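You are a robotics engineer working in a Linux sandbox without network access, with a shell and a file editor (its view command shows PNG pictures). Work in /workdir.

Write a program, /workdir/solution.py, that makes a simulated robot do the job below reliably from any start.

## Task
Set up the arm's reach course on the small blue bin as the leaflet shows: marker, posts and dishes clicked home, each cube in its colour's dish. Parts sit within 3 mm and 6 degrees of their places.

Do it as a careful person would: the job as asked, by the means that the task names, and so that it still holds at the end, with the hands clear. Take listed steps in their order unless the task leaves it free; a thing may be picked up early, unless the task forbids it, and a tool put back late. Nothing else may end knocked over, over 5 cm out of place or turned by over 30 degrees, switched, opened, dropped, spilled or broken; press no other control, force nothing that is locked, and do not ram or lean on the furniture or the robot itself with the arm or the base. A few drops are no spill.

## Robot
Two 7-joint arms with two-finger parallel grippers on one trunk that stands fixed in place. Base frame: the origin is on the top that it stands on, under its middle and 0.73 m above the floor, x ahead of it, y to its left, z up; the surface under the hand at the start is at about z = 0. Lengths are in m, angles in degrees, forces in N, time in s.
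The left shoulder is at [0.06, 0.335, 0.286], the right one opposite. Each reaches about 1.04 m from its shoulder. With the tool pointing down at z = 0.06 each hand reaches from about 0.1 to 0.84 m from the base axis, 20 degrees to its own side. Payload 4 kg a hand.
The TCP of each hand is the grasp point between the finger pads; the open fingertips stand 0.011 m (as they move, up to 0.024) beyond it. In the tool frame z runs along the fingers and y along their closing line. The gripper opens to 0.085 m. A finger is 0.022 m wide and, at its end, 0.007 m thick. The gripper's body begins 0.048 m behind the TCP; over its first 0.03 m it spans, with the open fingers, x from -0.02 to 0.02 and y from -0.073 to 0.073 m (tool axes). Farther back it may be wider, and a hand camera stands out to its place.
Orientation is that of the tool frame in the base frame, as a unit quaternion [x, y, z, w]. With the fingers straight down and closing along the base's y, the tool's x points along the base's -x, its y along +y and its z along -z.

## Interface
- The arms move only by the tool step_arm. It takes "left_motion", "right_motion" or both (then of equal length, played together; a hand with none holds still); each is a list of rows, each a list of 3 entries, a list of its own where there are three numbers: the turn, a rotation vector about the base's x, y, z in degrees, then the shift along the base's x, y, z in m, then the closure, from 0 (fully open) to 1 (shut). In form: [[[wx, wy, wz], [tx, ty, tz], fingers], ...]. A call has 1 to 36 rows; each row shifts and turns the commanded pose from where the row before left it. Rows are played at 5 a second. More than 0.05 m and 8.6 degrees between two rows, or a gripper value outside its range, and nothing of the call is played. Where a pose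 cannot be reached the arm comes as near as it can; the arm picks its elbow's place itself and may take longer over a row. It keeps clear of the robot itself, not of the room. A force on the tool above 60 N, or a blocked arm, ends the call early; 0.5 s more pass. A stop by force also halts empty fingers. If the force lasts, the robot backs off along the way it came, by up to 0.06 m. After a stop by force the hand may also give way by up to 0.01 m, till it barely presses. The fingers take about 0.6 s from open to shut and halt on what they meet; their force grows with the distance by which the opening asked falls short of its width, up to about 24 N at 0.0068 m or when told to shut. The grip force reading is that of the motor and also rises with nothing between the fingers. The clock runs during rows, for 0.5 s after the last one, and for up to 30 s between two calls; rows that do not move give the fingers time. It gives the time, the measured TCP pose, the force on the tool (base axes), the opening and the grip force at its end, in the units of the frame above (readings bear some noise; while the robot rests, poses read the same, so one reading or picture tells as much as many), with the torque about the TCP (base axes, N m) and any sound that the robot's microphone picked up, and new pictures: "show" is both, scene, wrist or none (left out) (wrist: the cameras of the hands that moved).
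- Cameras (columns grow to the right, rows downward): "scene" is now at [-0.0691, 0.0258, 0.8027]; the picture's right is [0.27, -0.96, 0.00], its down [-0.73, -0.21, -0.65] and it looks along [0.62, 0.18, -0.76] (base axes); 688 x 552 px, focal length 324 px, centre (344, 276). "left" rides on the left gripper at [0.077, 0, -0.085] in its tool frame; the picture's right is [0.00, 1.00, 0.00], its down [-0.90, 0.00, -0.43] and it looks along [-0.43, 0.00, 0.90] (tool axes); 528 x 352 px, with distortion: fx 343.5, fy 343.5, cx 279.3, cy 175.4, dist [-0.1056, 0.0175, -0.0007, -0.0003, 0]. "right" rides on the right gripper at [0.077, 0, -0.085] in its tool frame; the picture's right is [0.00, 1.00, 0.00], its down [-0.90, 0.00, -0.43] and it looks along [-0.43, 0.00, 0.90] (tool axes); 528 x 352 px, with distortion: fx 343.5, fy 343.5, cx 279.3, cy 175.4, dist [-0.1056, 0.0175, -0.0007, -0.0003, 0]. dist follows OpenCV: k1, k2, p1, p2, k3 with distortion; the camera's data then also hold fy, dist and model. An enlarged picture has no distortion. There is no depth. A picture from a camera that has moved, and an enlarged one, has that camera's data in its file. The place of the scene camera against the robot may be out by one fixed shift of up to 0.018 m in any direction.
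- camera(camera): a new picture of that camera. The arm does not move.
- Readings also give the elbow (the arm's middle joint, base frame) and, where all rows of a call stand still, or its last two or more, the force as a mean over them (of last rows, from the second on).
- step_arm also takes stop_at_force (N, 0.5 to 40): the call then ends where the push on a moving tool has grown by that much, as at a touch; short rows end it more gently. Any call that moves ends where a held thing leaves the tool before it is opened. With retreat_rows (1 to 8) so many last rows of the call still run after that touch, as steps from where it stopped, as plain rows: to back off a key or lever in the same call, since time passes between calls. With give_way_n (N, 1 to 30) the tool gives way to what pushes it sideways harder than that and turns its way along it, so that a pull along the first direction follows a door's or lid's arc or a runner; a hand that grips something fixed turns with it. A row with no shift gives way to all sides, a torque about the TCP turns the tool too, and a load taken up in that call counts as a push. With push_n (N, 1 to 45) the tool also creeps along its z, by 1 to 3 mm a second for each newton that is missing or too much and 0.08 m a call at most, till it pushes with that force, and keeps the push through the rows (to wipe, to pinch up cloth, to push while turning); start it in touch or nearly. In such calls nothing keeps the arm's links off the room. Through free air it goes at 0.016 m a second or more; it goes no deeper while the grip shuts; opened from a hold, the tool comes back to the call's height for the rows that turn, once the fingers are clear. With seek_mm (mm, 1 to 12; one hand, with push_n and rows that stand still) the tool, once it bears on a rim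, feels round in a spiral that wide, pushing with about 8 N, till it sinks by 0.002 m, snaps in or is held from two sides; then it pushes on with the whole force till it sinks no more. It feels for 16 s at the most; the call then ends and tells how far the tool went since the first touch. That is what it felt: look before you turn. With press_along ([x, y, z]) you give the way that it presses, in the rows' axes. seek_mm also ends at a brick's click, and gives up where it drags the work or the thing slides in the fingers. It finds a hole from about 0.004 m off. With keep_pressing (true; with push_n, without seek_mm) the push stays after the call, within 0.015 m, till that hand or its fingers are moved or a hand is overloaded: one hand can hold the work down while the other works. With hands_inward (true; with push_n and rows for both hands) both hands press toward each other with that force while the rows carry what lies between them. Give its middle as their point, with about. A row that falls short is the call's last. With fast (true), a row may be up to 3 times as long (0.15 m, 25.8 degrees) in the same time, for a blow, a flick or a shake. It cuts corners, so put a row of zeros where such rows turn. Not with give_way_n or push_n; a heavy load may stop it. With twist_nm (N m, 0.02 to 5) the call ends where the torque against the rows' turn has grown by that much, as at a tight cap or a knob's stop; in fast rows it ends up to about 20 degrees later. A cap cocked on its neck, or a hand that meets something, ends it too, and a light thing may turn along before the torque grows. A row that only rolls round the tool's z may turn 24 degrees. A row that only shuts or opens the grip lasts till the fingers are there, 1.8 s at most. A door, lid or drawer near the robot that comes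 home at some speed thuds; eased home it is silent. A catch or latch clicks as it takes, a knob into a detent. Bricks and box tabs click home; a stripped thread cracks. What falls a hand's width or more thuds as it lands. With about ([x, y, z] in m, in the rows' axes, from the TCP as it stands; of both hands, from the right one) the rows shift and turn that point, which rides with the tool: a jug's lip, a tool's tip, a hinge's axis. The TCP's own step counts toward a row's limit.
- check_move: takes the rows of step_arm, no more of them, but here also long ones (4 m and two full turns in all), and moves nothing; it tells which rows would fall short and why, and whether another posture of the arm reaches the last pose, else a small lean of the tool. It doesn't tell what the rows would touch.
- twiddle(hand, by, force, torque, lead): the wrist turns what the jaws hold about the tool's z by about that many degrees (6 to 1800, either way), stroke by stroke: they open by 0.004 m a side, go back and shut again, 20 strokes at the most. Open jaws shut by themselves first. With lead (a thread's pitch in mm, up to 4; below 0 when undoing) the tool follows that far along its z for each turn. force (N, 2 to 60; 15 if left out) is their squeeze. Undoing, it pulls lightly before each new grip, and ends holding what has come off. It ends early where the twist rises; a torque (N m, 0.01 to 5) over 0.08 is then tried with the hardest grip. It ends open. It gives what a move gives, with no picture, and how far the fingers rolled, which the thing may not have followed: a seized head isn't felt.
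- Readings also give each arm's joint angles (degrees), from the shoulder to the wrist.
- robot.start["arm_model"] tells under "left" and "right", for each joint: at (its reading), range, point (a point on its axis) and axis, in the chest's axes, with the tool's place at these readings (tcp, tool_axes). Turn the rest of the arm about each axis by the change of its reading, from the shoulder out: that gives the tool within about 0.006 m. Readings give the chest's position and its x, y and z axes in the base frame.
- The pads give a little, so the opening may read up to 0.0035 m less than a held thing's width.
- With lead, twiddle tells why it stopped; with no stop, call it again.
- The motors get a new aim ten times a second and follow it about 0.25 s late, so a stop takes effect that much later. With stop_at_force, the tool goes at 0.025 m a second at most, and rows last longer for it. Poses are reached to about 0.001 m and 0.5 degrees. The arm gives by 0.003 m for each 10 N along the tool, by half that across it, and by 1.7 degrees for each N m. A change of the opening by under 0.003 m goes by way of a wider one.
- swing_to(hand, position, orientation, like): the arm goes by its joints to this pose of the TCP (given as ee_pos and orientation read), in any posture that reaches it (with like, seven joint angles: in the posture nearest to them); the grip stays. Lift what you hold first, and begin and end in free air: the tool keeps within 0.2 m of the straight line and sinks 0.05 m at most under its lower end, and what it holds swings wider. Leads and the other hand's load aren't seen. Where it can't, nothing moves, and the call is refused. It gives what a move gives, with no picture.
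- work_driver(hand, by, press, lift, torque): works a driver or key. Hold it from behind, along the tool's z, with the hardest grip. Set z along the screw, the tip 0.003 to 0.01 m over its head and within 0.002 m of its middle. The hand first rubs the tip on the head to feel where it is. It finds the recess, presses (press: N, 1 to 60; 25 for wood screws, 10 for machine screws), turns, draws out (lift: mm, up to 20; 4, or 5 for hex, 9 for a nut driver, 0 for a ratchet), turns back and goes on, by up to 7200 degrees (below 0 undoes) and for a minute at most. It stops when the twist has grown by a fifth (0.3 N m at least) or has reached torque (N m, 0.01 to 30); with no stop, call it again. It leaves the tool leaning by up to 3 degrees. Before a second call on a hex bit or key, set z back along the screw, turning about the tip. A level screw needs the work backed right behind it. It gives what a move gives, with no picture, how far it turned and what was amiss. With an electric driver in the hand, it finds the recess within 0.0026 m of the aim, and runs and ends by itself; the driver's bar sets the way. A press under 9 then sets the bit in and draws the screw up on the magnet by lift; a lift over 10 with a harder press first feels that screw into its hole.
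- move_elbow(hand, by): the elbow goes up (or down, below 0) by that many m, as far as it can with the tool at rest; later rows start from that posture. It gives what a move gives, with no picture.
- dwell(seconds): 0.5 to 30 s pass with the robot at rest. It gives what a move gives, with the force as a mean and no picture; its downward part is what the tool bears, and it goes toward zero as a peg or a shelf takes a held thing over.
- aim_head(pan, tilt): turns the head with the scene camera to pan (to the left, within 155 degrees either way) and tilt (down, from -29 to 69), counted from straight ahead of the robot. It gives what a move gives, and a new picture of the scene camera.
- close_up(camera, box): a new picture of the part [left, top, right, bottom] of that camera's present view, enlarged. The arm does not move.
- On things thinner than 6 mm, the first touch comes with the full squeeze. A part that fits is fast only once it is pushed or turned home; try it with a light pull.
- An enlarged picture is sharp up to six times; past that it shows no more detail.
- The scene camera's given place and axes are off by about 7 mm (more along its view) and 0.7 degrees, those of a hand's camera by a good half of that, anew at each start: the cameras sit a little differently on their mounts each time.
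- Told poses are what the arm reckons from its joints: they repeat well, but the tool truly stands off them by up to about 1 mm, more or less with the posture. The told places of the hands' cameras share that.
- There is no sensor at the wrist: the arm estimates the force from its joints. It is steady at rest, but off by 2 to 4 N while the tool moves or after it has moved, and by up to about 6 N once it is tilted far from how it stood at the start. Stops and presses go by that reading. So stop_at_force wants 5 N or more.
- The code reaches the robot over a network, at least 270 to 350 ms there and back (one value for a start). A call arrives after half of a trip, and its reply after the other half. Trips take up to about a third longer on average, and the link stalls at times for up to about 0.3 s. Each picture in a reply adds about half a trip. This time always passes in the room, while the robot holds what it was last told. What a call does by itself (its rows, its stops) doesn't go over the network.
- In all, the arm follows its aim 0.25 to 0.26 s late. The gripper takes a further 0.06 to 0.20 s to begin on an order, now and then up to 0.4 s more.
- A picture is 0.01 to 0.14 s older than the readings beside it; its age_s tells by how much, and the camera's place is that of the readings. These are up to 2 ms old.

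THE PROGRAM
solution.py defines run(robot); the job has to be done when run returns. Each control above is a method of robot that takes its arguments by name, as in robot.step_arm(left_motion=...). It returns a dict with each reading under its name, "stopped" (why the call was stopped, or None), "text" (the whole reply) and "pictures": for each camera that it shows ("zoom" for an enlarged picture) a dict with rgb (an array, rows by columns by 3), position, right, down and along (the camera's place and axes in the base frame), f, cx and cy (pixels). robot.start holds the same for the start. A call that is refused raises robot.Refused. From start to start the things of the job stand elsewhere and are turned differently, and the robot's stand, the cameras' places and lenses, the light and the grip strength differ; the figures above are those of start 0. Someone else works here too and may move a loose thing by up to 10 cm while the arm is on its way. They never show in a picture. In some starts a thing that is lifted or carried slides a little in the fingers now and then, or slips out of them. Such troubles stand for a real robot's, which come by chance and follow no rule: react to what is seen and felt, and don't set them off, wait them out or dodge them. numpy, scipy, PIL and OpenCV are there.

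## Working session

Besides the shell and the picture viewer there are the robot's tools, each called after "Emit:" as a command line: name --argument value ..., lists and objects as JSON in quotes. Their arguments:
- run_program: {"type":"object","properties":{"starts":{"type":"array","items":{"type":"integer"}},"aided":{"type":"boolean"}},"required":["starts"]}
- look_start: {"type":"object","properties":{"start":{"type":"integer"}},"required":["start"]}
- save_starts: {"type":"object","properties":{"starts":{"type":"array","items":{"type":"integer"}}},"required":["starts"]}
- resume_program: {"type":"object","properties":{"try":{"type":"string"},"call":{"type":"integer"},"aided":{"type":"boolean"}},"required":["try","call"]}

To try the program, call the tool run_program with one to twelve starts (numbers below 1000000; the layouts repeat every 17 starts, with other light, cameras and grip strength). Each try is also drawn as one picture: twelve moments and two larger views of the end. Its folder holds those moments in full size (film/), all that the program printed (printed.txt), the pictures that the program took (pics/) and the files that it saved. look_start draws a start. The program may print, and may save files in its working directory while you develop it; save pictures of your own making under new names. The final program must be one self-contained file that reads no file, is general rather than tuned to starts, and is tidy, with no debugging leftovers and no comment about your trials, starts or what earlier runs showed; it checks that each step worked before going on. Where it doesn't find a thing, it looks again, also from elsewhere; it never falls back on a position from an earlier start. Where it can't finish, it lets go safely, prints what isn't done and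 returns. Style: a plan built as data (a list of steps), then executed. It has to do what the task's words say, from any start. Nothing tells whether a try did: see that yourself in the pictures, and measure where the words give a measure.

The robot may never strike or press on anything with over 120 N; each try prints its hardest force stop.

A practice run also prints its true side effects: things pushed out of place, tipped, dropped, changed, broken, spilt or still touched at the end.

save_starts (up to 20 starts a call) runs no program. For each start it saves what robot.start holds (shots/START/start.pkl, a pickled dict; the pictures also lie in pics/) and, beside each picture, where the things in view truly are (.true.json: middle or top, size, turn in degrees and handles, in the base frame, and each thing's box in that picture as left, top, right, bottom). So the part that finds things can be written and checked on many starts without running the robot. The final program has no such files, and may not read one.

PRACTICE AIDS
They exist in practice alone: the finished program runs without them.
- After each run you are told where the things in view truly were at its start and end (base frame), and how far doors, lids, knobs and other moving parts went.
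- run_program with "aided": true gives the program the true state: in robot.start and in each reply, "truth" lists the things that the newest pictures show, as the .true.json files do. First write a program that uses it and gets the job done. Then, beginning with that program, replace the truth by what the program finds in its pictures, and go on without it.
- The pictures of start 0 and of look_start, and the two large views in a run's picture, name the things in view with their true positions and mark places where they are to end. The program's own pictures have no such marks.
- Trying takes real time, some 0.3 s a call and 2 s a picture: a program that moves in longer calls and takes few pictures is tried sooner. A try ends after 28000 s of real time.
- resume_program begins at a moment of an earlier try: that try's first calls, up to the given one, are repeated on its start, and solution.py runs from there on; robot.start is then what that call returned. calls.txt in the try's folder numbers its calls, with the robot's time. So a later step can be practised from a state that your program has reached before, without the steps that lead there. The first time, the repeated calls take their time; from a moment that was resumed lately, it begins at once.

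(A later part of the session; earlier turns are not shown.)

View /workdir/runs/011_start0/film.png

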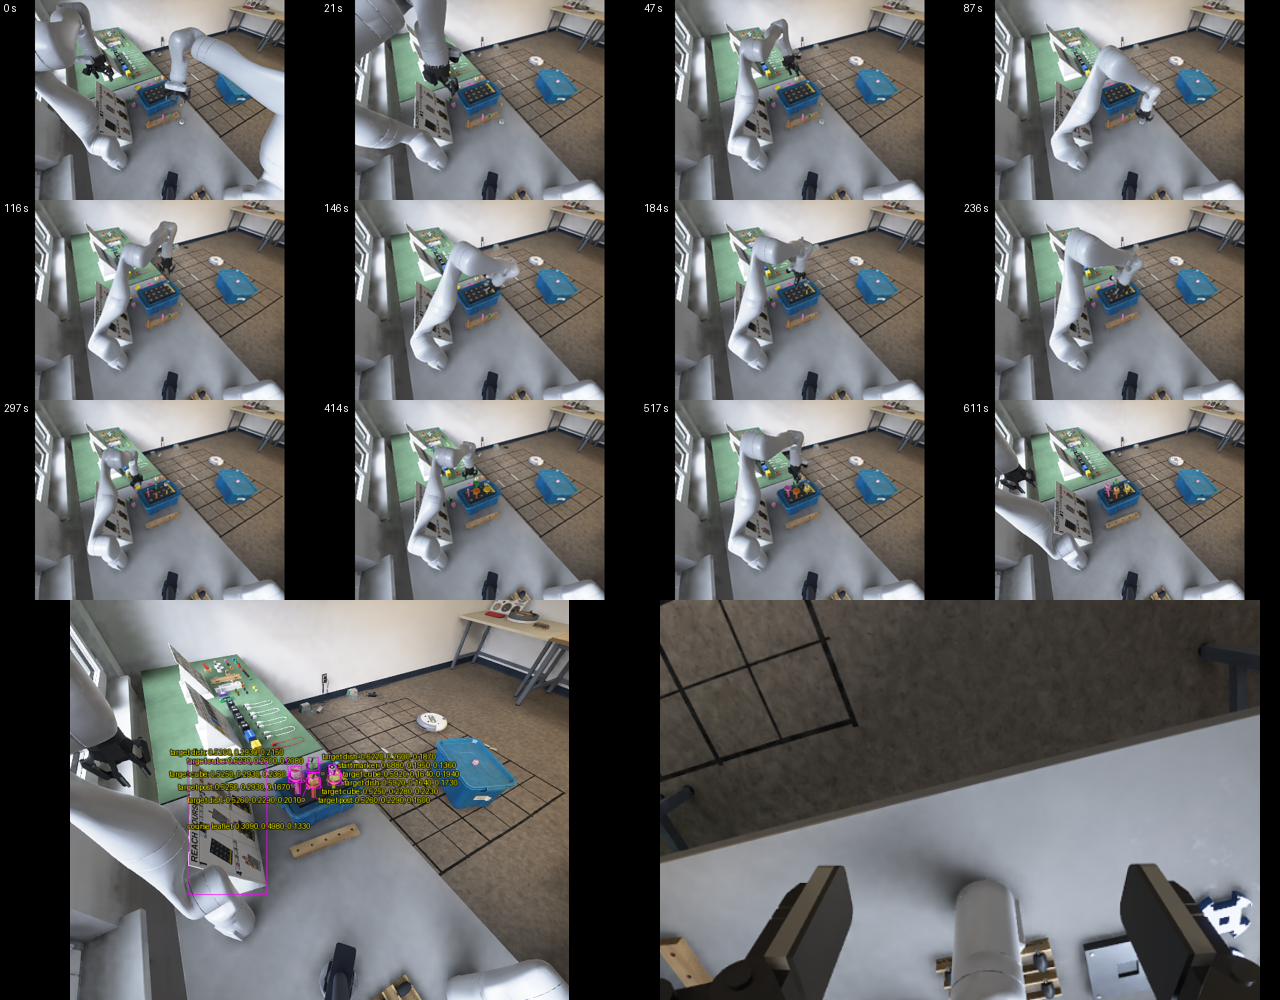

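```bash
cd /workdir && cat src/10_head.py src/50_job.py
```

```text
"""Sets up the reach course on the small blue bin.

The job is a list of steps (build_plan) that Job carries out. Every part is found by fitting its shape
to the hand camera's pictures, and is checked after the grip, over its place and after the release.
Poses are 4 x 4 matrices in the base frame; a part's own frame has its origin in the middle of its
lower end and z along its axis. Lengths are in m.
"""
import itertools
from collections import namedtuple

import cv2
import numpy as np
from scipy.optimize import least_squares
from scipy.sparse.csgraph import dijkstra
from scipy.spatial import Delaunay
from scipy.spatial.distance import cdist
from scipy.spatial.transform import Rotation

# The leaflet's course: (column, row) of each hole, counted from the plate's middle by a reader who has
# the yellow stripe nearest. Columns grow to the right, rows away from the stripe.
MARKER_HOLE = (1, -2)
POST_HOLES = {"yellow": (-1, -1), "green": (1, 0), "orange": (-1, 1), "pink": (0, 2)}
TOLERANCE, TURN_TOLERANCE = 0.003, 6

# The kit's measures.
PITCH = np.array([0.045, 0.046])
HOLES = np.array([[i * PITCH[0], j * PITCH[1], 0] for i in range(-1, 2) for j in range(-2, 3)])
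PLATE_TOP, RIM_TOP, LID_FLOOR, HOLDER_TOP = 0.133, 0.128, 0.117, 0.018
BIN_HALF, PLATE_HALF, STRIPE_ROW = (0.111, 0.165), (0.066, 0.121), -0.111
PEG, PIN, DISH_FLOOR, DISH_TOP, CUBE = 0.012, 0.010, 0.0175, 0.024, 0.031
POST_BODY = {"yellow": 0.028, "green": 0.042, "orange": 0.056, "pink": 0.070}
LEAFLET_HALF, LEAFLET_DEPTH, LEAFLET_TOP, LEAFLET_LEAN = 0.21, 0.195, 0.268, np.radians(27)

# Colours: hue and its tolerance (degrees), and the saturations at which a pixel begins to count,
# counts in full, and is too strong to count.
Colour = namedtuple("Colour", "hue tolerance faint full strong")
PLASTIC = {"yellow": Colour(50, 15, 0.25, 0.50, 2), "green": Colour(135, 32, 0.18, 0.38, 2),
           "orange": Colour(23, 14, 0.42, 0.60, 2), "pink": Colour(325, 30, 0.15, 0.32, 2)}
PAPER = {"yellow": Colour(49, 22, 0.10, 0.24, 0.68), "green": Colour(130, 40, 0.06, 0.15, 0.52),
         "orange": Colour(25, 16, 0.12, 0.26, 0.68), "pink": Colour(330, 32, 0.08, 0.20, 2)}
WOOD, BLUE, WHITE = Colour(30, 16, 0.12, 0.24, 0.58), Colour(203, 20, 0.35, 0.55, 2), None

# The hand, in the tool frame.
FULL_OPENING, FINGER_HALF = 0.0853, 0.011
CAMERA_PLACE = np.array([0.077, 0, -0.085])
CAMERA_AXES = np.array([[0, 1, 0], [-0.9025, 0, -0.4307], [-0.4307, 0, 0.9025]]).T
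TOOL_DOWN = np.diag([-1.0, 1.0, -1.0])
UP = np.array([0.0, 0.0, 1.0])

# The way to and from a part, how far the fingers open to let it go, and the tool's greatest lean (degrees).
LIFT, BACK, LET_GO, STEEPEST = 0.025, 0.075, 0.011, 70

# Ways to grip: how much wider than the part the fingers open, how much higher than usual they take it, and
# by how many degrees they are turned and rolled against it. A skew grip only serves to fetch a part out of a corner.
Style = namedtuple("Style", "spare higher twist roll")
SQUARE_STYLES = [Style(0.016, 0, 0, 0), Style(0.009, 0.004, 0, 0)]
SKEW_STYLES = [Style(0.020, 0.003, twist, roll) for twist in (0, -10, 10, -20, 20) for roll in (0, -10, 10, -20, 20)][1:]

# Forces (N) that feel for a seat, that click a part home and that overcome a stiff catch.
FEEL, CLICK, STIFF = 6, 17, 27

# Where a part is tried around its aim while it meets the rim of its seat: a honeycomb, from the middle outward.
NUDGES = sorted((0.0015 * np.array([i + j / 2, 0.866 * j]) for i in range(-2, 3) for j in range(-2, 3) if abs(i + j) <= 2),
                key=lambda nudge: np.hypot(nudge[0], 1.1 * nudge[1]))

# Scores of a sighting: enough to follow a known part, to take it for found, and to stop looking for it.
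FOLLOWED, FOUND, SURE = 0.30, 0.42, 0.60


class Setback(Exception):
    """An attempt that did not work out and may be tried again."""


# ---------------------------------------------------------------- geometry

def unit(vector):
    vector = np.asarray(vector, float)
    return vector / np.maximum(np.linalg.norm(vector, axis=-1, keepdims=True), 1e-12)


def wrap(angle):
    return (angle + np.pi) % (2 * np.pi) - np.pi


def ramp(value, low, high):
    return np.clip((value - low) / (high - low), 0, 1)


def make_pose(rotation=np.eye(3), place=(0, 0, 0)):
    rotation, place = np.asarray(rotation, float), np.asarray(place, float)
    pose = np.zeros(np.broadcast_shapes(rotation.shape[:-2], place.shape[:-1]) + (4, 4))
    pose[..., :3, :3], pose[..., :3, 3], pose[..., 3, 3] = rotation, place, 1
    return pose


def turn(axis, angle):
    """Rotation matrices about 'x', 'y' or 'z' for angles (radians) of any shape."""
    angle = np.asarray(angle, float)
    vectors = angle.reshape(-1, 1) * np.eye(3)["xyz".index(axis)]
    return Rotation.from_rotvec(vectors).as_matrix().reshape(angle.shape + (3, 3))


def level_pose(x, y, z, yaw):
    return make_pose(turn("z", yaw), np.stack(np.broadcast_arrays(x, y, z), -1))


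def yaw_of(pose):
    return np.arctan2(pose[..., 1, 0], pose[..., 0, 0])


def tilt_of(pose):
    return np.degrees(np.arccos(np.clip(pose[..., 2, 2], -1, 1)))


def shifted(pose, by):
    return make_pose(pose[..., :3, :3], pose[..., :3, 3] + by)


def to_world(pose, points):
    """Points of a frame in the base frame; several poses give one set of points each."""
    place = pose[..., :3, 3] if pose.ndim == 2 else pose[..., None, :3, 3]
    return np.asarray(points) @ pose[..., :3, :3].swapaxes(-1, -2) + place


def to_local(pose, points):
    return (np.asarray(points) - pose[:3, 3]) @ pose[:3, :3]


def beyond(*excesses):
    """The signed distance from a shape, given how far points lie past its faces in square directions."""
    return np.sqrt(sum(np.maximum(excess, 0) ** 2 for excess in excesses)) + np.minimum(np.maximum.reduce(excesses), 0)


class Round:
    """Cylinders (bottom, top, radius) on one axis. The second is the body, with rings drawn on its top."""

    def __init__(self, *cylinders, rings=()):
        self.cylinders, self.rings = cylinders, rings
        self.low, self.high, self.radius = cylinders[min(1, len(cylinders) - 1)]
        self.middle = np.array([0, 0, (self.low + self.high) / 2])
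        self.height = cylinders[-1][1]
        self.spins = np.radians(np.arange(0, 360, 15))

    def distance(self, points):
        radial = np.hypot(points[..., 0], points[..., 1])
        return np.minimum.reduce([beyond(radial - radius, np.abs(points[..., 2] - (low + high) / 2) - (high - low) / 2)
                                  for low, high, radius in self.cylinders])

    def edges(self, eye):
        """Points on the edges as seen from eye, the edges' directions, and which belong to the body."""
        found = []
        circles = [(z, radius, index == 1) for index, (low, high, radius) in enumerate(self.cylinders)
                   for z in (low, high) if index == 1 or z in (0, self.height)]
        for z, radius, body in circles + [(self.high, radius, True) for radius in self.rings]:
            for angle in np.linspace(0, 2 * np.pi, int(10 + 1300 * radius), endpoint=False):
                cos, sin = np.cos(angle), np.sin(angle)
                found.append((radius * cos, radius * sin, z, -sin, cos, 0, body))
        for index, (low, high, radius) in enumerate(self.cylinders):
            if np.hypot(*eye[:2]) > radius:
                half = np.arccos(radius / np.hypot(*eye[:2]))
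                for angle in np.arctan2(eye[1], eye[0]) + np.array([-half, half]):
                    found += [(radius * np.cos(angle), radius * np.sin(angle), z, 0, 0, 1, index == 1)
                              for z in np.arange(low + 0.0015, high - 0.001, 0.0025)]
        found = np.array(found)
        return found[:, :3], found[:, 3:6], found[:, 6] > 0


class Block:
    """A box that stands on its origin."""

    def __init__(self, half_x, half_y, height):
        self.half = np.array([half_x, half_y, height / 2])
        self.low, self.high, self.radius, self.height = 0.0, height, half_x, height
        self.middle = np.array([0, 0, height / 2])
        self.spins = np.radians(np.arange(0, 360, 90))

    def distance(self, points):
        return beyond(*(np.abs(points[..., k] - self.middle[k]) - self.half[k] for k in range(3)))

    def edges(self, eye):
        points, directions = [], []
        for axis in range(3):
            for signs in itertools.product((-1, 1), repeat=2):
                for along in np.linspace(-0.75, 0.75, int(5 + 120 * self.half[axis])):
                    points.append(np.insert(np.array(signs, float), axis, along) * self.half + self.middle)
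                    directions.append(np.eye(3)[axis])
        return np.array(points), np.array(directions), np.ones(len(points), bool)


class Balls:
    def __init__(self, centres, radii):
        self.centres, self.radii = centres, radii

    def distance(self, points):
        return (cdist(points.reshape(-1, 3), self.centres) - self.radii).min(1).reshape(points.shape[:-1])


class Tub:
    """The bin: rounded, narrower below, with a rim round its lid and a latch at each end."""

    @staticmethod
    def distance(points):
        x, y, z = np.abs(points[..., 0]), np.abs(points[..., 1]), points[..., 2]
        outside = beyond(x - BIN_HALF[0] + 0.035, y - BIN_HALF[1] + 0.035) - 0.035
        return np.minimum.reduce([beyond(outside + 0.004 + 0.014 * ramp(z, 0.1, 0), z - LID_FLOOR),
                                  beyond(np.abs(outside + 0.01) - 0.01, np.abs(z - RIM_TOP + 0.012) - 0.012),
                                  beyond(x - 0.04, y - BIN_HALF[1] - 0.012, np.abs(z - 0.105) - 0.012)])


class Easel:
    """The leaflet on its stand: x along its lower edge, y from that edge to the back."""

    @staticmethod
    def distance(points):
        x, y, z = np.moveaxis(points, -1, 0)
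        face = z * np.sin(LEAFLET_LEAN) - y * np.cos(LEAFLET_LEAN)
        return np.maximum.reduce([face, np.abs(x) - LEAFLET_HALF, y - LEAFLET_DEPTH, z - LEAFLET_TOP])

    @staticmethod
    def on_sheet(spots):
        across, up = np.moveaxis(np.asarray(spots, float), -1, 0)
        return np.stack([across, up * np.sin(LEAFLET_LEAN), up * np.cos(LEAFLET_LEAN)], -1)


class Part:
    """A thing on the table. A part of the course also knows what carries it, and where."""

    def __init__(self, name, kind, shape, colour, base=None, seat=(0, 0, 0)):
        self.name, self.kind, self.shape, self.colour = name, kind, shape, colour
        self.base, self.seat = base, np.array(seat, float)
        self.width = CUBE if kind == "cube" else 2 * shape.radius
        self.pegged = kind in ("marker", "post")
        self.entry = {"dish": PIN, "cube": DISH_TOP - DISH_FLOOR}.get(kind, PEG)
        self.pose = None
        self.score = 0.0
        self.last_place = None
        self.ruled_out = []
        self.seated = False
        self.home = False

    @property
    def middle(self):
        return to_world(self.pose, self.shape.middle)

    def overlaps(self, other):
        return self.shape.distance(to_local(self.pose, other.middle)) < 0.5 * other.shape.radius

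    def lose(self, last_pose, still_in_the_way=False):
        """Notes that the part has to be looked for. Its last pose may stay as something to keep clear of."""
        self.last_place = to_world(last_pose, self.shape.middle)
        self.pose = last_pose if still_in_the_way else None
        self.score, self.seated, self.home = 0.0, False, False


def build_kit():
    """The course's parts by name, in the order of the leaflet's steps, the low ones first."""
    peg = (0, PEG, 0.005)
    marker = Round(peg, (PEG, 0.030, 0.016), rings=(0.0112, 0.0051))
    dish = Round((0, 0.014, 0.011), (0.014, DISH_TOP, 0.0265), rings=(0.0235,))
    cube = Block(0.015, 0.015, CUBE)
    posts, dishes, cubes = [], [], []
    for colour, hole in POST_HOLES.items():
        top = PEG + POST_BODY[colour]
        post = Round(peg, (PEG, top, 0.0075), (top, top + PIN, 0.004))
        posts.append(Part(f"{colour} post", "post", post, PLASTIC[colour], None, (*PITCH * hole, -PEG)))
        dishes.append(Part(f"{colour} dish", "dish", dish, PLASTIC[colour], posts[-1], (0, 0, top)))
        cubes.append(Part(f"{colour} cube", "cube", cube, PAPER[colour], dishes[-1], (0, 0, DISH_FLOOR)))
    first = Part("start marker", "marker", marker, WHITE, None, (*PITCH * MARKER_HOLE, -PEG))
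    return {part.name: part for part in [first] + posts + dishes + cubes}


# Margin is the least gap that the hand keeps; the fingertips may come that near a floor without cost.
Obstacle = namedtuple("Obstacle", "shape pose margin floor")
TABLE = Obstacle(Block(3, 3, 0.5), make_pose(place=(0, 0, -0.5)), 0.001, True)
LOW_AIR = Obstacle(Block(3, 3, 0.555), make_pose(place=(0, 0, -0.5)), 0, False)
UNSEEN = Obstacle(Block(3, 3, 0.5 + LEAFLET_TOP), make_pose(place=(0, 0, -0.5)), 0, False)
STAND = [Obstacle(Block(0.095, 0.035, 0.125), make_pose(place=(-0.03, 0, 0)), 0.005, False),
         Obstacle(Block(0.055, 0.055, 0.07), np.eye(4), 0.003, False),
         Obstacle(Block(0.03, 0.018, 0.68), make_pose(turn("y", -0.19), (0, 0, 0.1)), 0.010, False),
         Obstacle(Block(0.09, 0.09, 0.22), make_pose(place=(-0.10, 0, 0.70)), 0.015, False)]


class World:
    """What is known of the room."""

    def __init__(self, parts):
        self.parts = parts
        self.plate = None
        self.leaflet = None
        self.holder = Part("post holder", "holder", Block(0.024, 0.140, HOLDER_TOP), WOOD)
        self.arm_bases = []
        self.idle_arm = None
        self.stay_high = True
        self.table_spots = []

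    def move_plate(self, pose):
        """Takes a new pose of the plate; what sits on it goes along."""
        for part in self.parts.values():
            if part.seated:
                part.pose = pose @ np.linalg.inv(self.plate) @ part.pose
        self.plate = pose

    def goal(self, part):
        """The part's place as the leaflet has it."""
        return (self.plate if part.base is None else self.goal(part.base)) @ make_pose(place=part.seat)

    def landing(self, part):
        """The part's place on what carries it, as that stands now."""
        base = self.plate if part.base is None else part.base.pose
        return make_pose(self.plate[:3, :3], to_world(base, part.seat))

    def offset(self, part):
        """How far the part is from its place: the shift of its middle, and its turn in degrees."""
        error = np.linalg.inv(self.goal(part)) @ part.pose
        twist = abs(np.degrees(wrap(4 * yaw_of(error))) / 4) * (part.kind == "cube")
        return np.linalg.norm(to_world(error, part.shape.middle) - part.shape.middle), np.hypot(tilt_of(error), twist)

    def fixtures(self, without=None):
        """The obstacles that stay where they are: the robot's stand, the bin, the leaflet and the course so far."""
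        found = STAND + self.arm_bases
        if self.leaflet is not None:
            found.append(Obstacle(Easel, self.leaflet, 0.008, False))
        if self.plate is not None:
< truncated lines 325-554 >
            if self.check(part, self.hands.look(), allowed):
                return
        raise Setback(f"the {part.name} is not home")

    def take(self, part):
        """Gets the part into a grip that fits its place, setting it down on the way where that is needed."""
        for _ in range(4):
            move = self.fetch(part)
            if move.place is None:
                return
            self.set_down(part, move.place)
        raise Setback(f"the {part.name} could not be taken so that it fits")

    def choose_move(self, part):
        """The best way to take the part. It has a place only where the part first has to be set down elsewhere."""
        world = self.world
        move = direct_move(self.picks(part, part.pose, SQUARE_STYLES), world, part)
        if move is not None:
            return move._replace(place=None)
        styles = [style for style in SQUARE_STYLES + SKEW_STYLES if part.kind == "cube" or style.twist == 0]
        moves = side_moves(self.picks(part, part.pose, styles), world, part)
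        moves = [move for move in moves[:30] if can_carry(move, world, part)]
        for move in moves[:12]:
            if direct_move(self.picks(part, move.place @ move.grip, SQUARE_STYLES[:1]), world, part) is not None:
                return move
        if not moves:
            if part.score < SURE:
                part.ruled_out.append(part.middle)
            for other in [other for other in world.parts.values() if other.pose is not None and not other.seated]:
                if other is part or other.score < 0.85:
                    other.lose(other.pose)
            raise Setback(f"the {part.name} cannot be reached")
        return moves[0]

    def picks(self, part, pose, styles):
        """The ways to take a part with either arm; changing arms counts against a way."""
        picks = []
        for arm in self.hands.arms:
            extra = 0 if arm is self.hands.arm else 1.5 if arm.mount is not None else 2.5
            self.hands.mind(arm, parked=arm is not self.hands.arm)
            picks += [pick._replace(cost=pick.cost + extra) for style in styles
                      for pick in pick_options(arm, self.world, part, pose, self.hands.joints(arm), style)]
        self.hands.mind(self.hands.arm)
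        return sorted(picks, key=lambda pick: pick.cost)

    def fetch(self, part):
        """Grips the part, looking at it on the way since it may have been moved."""
        hands, world = self.hands, self.world
        for _ in range(5):
            self.locate(part)
            move = self.choose_move(part)
            self.use(move.arm)
            hands.set_opening(part.width + move.spare)
            hands.travel(approach(move.pick)[-1])
            move = self.aim(part, move, 0.015)
            if move is None:
                continue
            hands.reach(approach(move.pick)[2], touch=8)
            move = self.aim(part, move, 0.006)
            if move is None:
                hands.glide(shifted(hands.tool, -BACK * hands.tool[:3, 2]))
                continue
            hands.reach(move.pick, touch=8)
            hands.set_opening(0)
            if not -0.005 < hands.opening - part.width < (0.004 if move.place is None else 0.014):
                part.lose(part.pose, still_in_the_way=True)
                raise Setback(f"the fingers missed the {part.name}")
            hands.held, hands.grip = part, np.linalg.inv(hands.tool) @ move.pick @ move.grip
            hands.grip[1, 3] = move.grip[1, 3]
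            if move.place is None:
                self.note_grip(part)
            return move
        raise Setback(f"the {part.name} was not where it had been seen")

    def aim(self, part, move, limit):
        """Looks at the part and corrects the move; None if the part is off by more than limit or hemmed in."""
        before = part.pose
        self.notice(self.hands.look(), part)
        if part.score == 0:
            part.ruled_out.append(to_world(before, part.shape.middle))
            return None
        change = part.pose @ np.linalg.inv(before)
        pick = change @ move.pick
        if np.linalg.norm(pick[:3, 3] - move.pick[:3, 3]) > limit or np.trace(change[:3, :3]) < 2.9:
            return None
        cost = serving_costs(move.arm, self.world, part, pick[None], move.grip[None], move.spare, 0.0015)[0][0]
        return move._replace(pick=pick) if cost < np.inf else None

    def note_grip(self, part):
        """Measures where the part sits in the fingers before it is lifted, and makes sure of its colour."""
        hands = self.hands
        seen = held_fit(hands.look(), part, hands.tool @ hands.grip, (0.003, 0.002, 0, 0, 0, 0))
        if seen.tint < 0.3:
            hands.held = None
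            part.ruled_out.append(part.middle)
            part.lose(part.pose)
            raise Setback(f"what the fingers took is not the {part.name}")
        if seen.score > 0.5:
            hands.grip = np.linalg.inv(hands.tool) @ seen.pose

    def slide(self, part):
        """How far the part has slid down in the fingers since they took it."""
        hands = self.hands
        pose = hands.tool @ hands.grip
        seen = held_fit(hands.look(), part, pose, (0, 0.001, 0.004, 0, 10 * (part.kind == "dish"), 0))
        if tilt_of(np.linalg.inv(pose) @ seen.pose) > 8 or seen.score < 0.2:
            raise Setback(f"the {part.name} has turned in the fingers")
        return np.clip((pose - seen.pose)[2, 3], 0, 0.01) * (seen.score > FOUND)

    def set_down(self, part, place):
        """Carries the held part to a pose on the table and leaves it there."""
        hands = self.hands
        hands.withdraw()
        hands.travel(approach(place)[-1])
        if not hands.glide(approach(place)[2], shifted(place, 0.008 * UP), touch=6):
            hands.push(shifted(place, -0.002 * UP), FEEL)
        hands.grip = np.linalg.inv(hands.tool) @ place @ hands.grip
        self.release(part)

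    def release(self, part):
        hands = self.hands
        part.pose, part.score, hands.held = hands.tool @ hands.grip, FOLLOWED, None
        hands.set_opening(max(part.width, hands.opening) + LET_GO)
        hands.withdraw()

    def seat(self, part):
        """Takes the held part to its place, puts it in, moves it to the middle of its play and lets go."""
        hands = self.hands
        if not part.seated:
            hands.withdraw()
            self.put_in(part, self.line_up(part))
        place = self.tool_for(part, self.world.goal(part), hands.tool)
        if np.hypot(*(place - hands.tool)[:2, 3]) > 0.001 or np.abs(place - hands.tool)[:3, :3].max() > 0.03:
            hands.glide(shifted(place, (hands.tool - place)[2, 3] * UP), touch=8, pace=0.002)
            hands.push(shifted(hands.tool, -0.012 * UP), FEEL if part.kind == "cube" else CLICK)
        self.release(part)

    def tool_for(self, part, pose, like):
        """The tool pose nearest to like that has the held part at a pose."""
        tools = spun(part, pose) @ np.linalg.inv(self.hands.grip)
        best = tools[np.einsum("nij,ij->n", tools[:, :3, :3], like[:3, :3]).argmax()]
        if isinstance(part.shape, Round):
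            spin = yaw_of(like[:3, :3] @ best[:3, :3].T)
            best = pose @ make_pose(turn("z", spin)) @ np.linalg.inv(pose) @ best
        return best

    def line_up(self, part):
        """Brings the held part just over its place. Gives the tool's pose for the part at home."""
        hands, world = self.hands, self.world
        for _ in range(3):
            held = Move(0, hands.arm, hands.tool, hands.grip, LET_GO, None)
            moves = place_options(held, world, part, spun(part, world.landing(part)))
            if not moves:
                break
            hands.travel(approach(moves[0].place)[-1])
            view = hands.look()
            if not self.check_plate(view):
                self.check_plate(self.view_plate(0.36))
                continue
            if part.base is not None:
                self.measure(part.base, view, Obstacle(part.shape, hands.tool @ hands.grip, 0, False), least=0.8)
            place = self.realign(part, moves[0].place)
            if place is None:
                continue
            hands.reach(approach(place)[2], shifted(place, (part.entry + 0.010) * UP), touch=8)
            self.check_plate(hands.look())
            place = self.realign(part, place)
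            if place is not None:
                return place
            hands.withdraw()
        raise Setback(f"the {part.name} cannot be lined up with its place")

    def realign(self, part, place):
        """Corrects the place by what is now known of the course; None if it is out of reach from here."""
        hands, world = self.hands, self.world
        if hands.opening < part.width - 0.004:
            raise Setback(f"the {part.name} has slid to its thin end")
        corrected = self.tool_for(part, world.landing(part), place)
        cost = serving_costs(hands.arm, world, part, corrected[None], hands.grip[None], LET_GO, 0.0015)[0][0]
        return corrected if cost < np.inf and np.hypot(*(corrected - place)[:2, 3]) < 0.02 else None

    def put_in(self, part, place):
        """Lowers the part into its seat and clicks it home. While it meets the rim, it is lifted and tried anew."""
        hands = self.hands
        sideways = np.array([np.cross(place[:3, 1], UP), place[:3, 1]]) * (1, 1, 0)
        rim, entered = part.entry, part.entry - 0.003
        for nudge in NUDGES:
            aim = shifted(place, nudge @ sideways)
            over = shifted(aim, (rim + 0.004) * UP)
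            hands.glide(shifted(hands.tool, max((over - hands.tool)[2, 3], 0) * UP), over, touch=12)
            hands.push(shifted(aim, -0.012 * UP), CLICK if part.pegged else FEEL)
            height = (hands.tool - aim)[2, 3]
            rim = max(rim, height)
            if not part.seated and (height < entered or height - self.slide(part) < entered):
                self.press_home(part, aim)
            if part.seated:
                hands.grip = np.linalg.inv(shifted(aim, (hands.tool - aim)[2, 3] * UP)) @ place @ hands.grip
                return
        raise Setback(f"the {part.name} does not go into its seat")

    def press_home(self, part, place):
        """Presses a part that has entered its seat till it is heard to click. A cube just lies there."""
        part.seated = part.kind == "cube"
        for force in (CLICK, STIFF):
            if not part.seated:
                self.hands.push(shifted(place, -0.016 * UP), force)

    def measure(self, part, view, *covers, least=FOUND):
        """Measures a part at its place; tells whether the view shows it there."""
        obstacles = self.world.things(without=part) + list(covers)
        if visible_share(view, part, self.world.landing(part), obstacles) < 0.4:
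            return False
        seen = seated_fit(view, self.world, part, obstacles)
        if seen.score < least:
            return False
        part.pose, part.score = seen.pose, seen.score
        return True

    def sits(self, part, view, allowed=TOLERANCE):
        return (part.seated and self.measure(part, view, least=SURE if part.kind == "cube" else FOUND)
                and (np.array(self.world.offset(part)) < (allowed, TURN_TOLERANCE)).all())

    def check(self, part, view=None, allowed=TOLERANCE):
        """Looks whether the part sits in its place: in the view given, and if need be from other sides."""
        hands, tools = self.hands, []
        part.score = 0.0
        while len(tools) < (3 if part.score == 0 else 2):
            if view is None:
                middle = to_world(self.world.goal(part), part.shape.middle)
                view = hands.look_at(middle, 0.22, (middle + 0.02 * UP)[None], earlier=tools)
            tools.append(hands.tool)
            if view is not None:
                self.check_plate(view)
                if self.sits(part, view, allowed):
                    part.home = True
                    return True
            view = None
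        part.home = False
        if part.score == 0:
            part.lose(part.pose, still_in_the_way=True)
        elif part.kind == "cube" and tilt_of(part.pose) > TURN_TOLERANCE / 2:
            part.seated = False
        return False

    def recover(self):
        """After a setback: sets down what is held, opens the fingers and gets clear."""
        hands, part = self.hands, self.hands.held
        if part is not None and part.seated:
            self.release(part)
        elif part is not None:
            hands.withdraw()
            part.pose = hands.tool @ hands.grip
            moves = side_moves([Move(0, hands.arm, hands.tool, hands.grip, LET_GO, None)], self.world, part)
            if moves:
                self.set_down(part, moves[0].place)
        elif hands.tool[2, 3] < 0.25:
            hands.set_opening(hands.opening + LET_GO)
            hands.withdraw()

    # Finishing

    def inspect(self):
        """Looks over the course. A part that isn't seen in its place gets a closer look, and so does its base."""
        world = self.world
        placed = [part for part in world.parts.values() if part.home]
        view = self.view_plate(0.31)
        self.check_plate(view)
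        for part in placed:
            if not any(other.base is part for other in placed) and not self.sits(part, view):
                while part is not None and not self.check(part) and not part.seated:
                    part = part.base

    def park(self):
        self.hands.park()


Step = namedtuple("Step", "title action arguments tries essential")


def build_plan(parts):
    plan = [Step("find the bin", Job.find_bin, (), 2, True),
            Step("find the leaflet's stand", Job.find_leaflet, (), 2, True),
            Step("find the parts", Job.find_parts, (), 2, True)]
    building = [Step(f"put in the {part.name}", Job.install, (part,), 5, False) for part in parts.values()]
    mending = [step._replace(tries=2) for step in building]
    return (plan + building + [Step("inspect the course", Job.inspect, (), 2, False)] + mending
            + [Step("take the hand away", Job.park, (), 2, False)])


def execute(job, step):
    """Carries out a step, recovering after each setback. Tells whether it worked."""
    for _ in range(step.tries):
        try:
            step.action(job, *step.arguments)
            return True
        except (Setback, job.hands.robot.Refused) as trouble:
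            print(f"{step.title}: {trouble}")
        try:
            job.recover()
        except (Setback, job.hands.robot.Refused) as trouble:
            print(f"getting clear: {trouble}")
    return False


def run(robot):
    job = Job(robot)
    for step in build_plan(job.world.parts):
        if not execute(job, step) and step.essential:
            break
    missing = [part.name for part in job.world.parts.values() if not part.home]
    print("Not done: " + ", ".join(missing) if missing else "The course is set up.")
```

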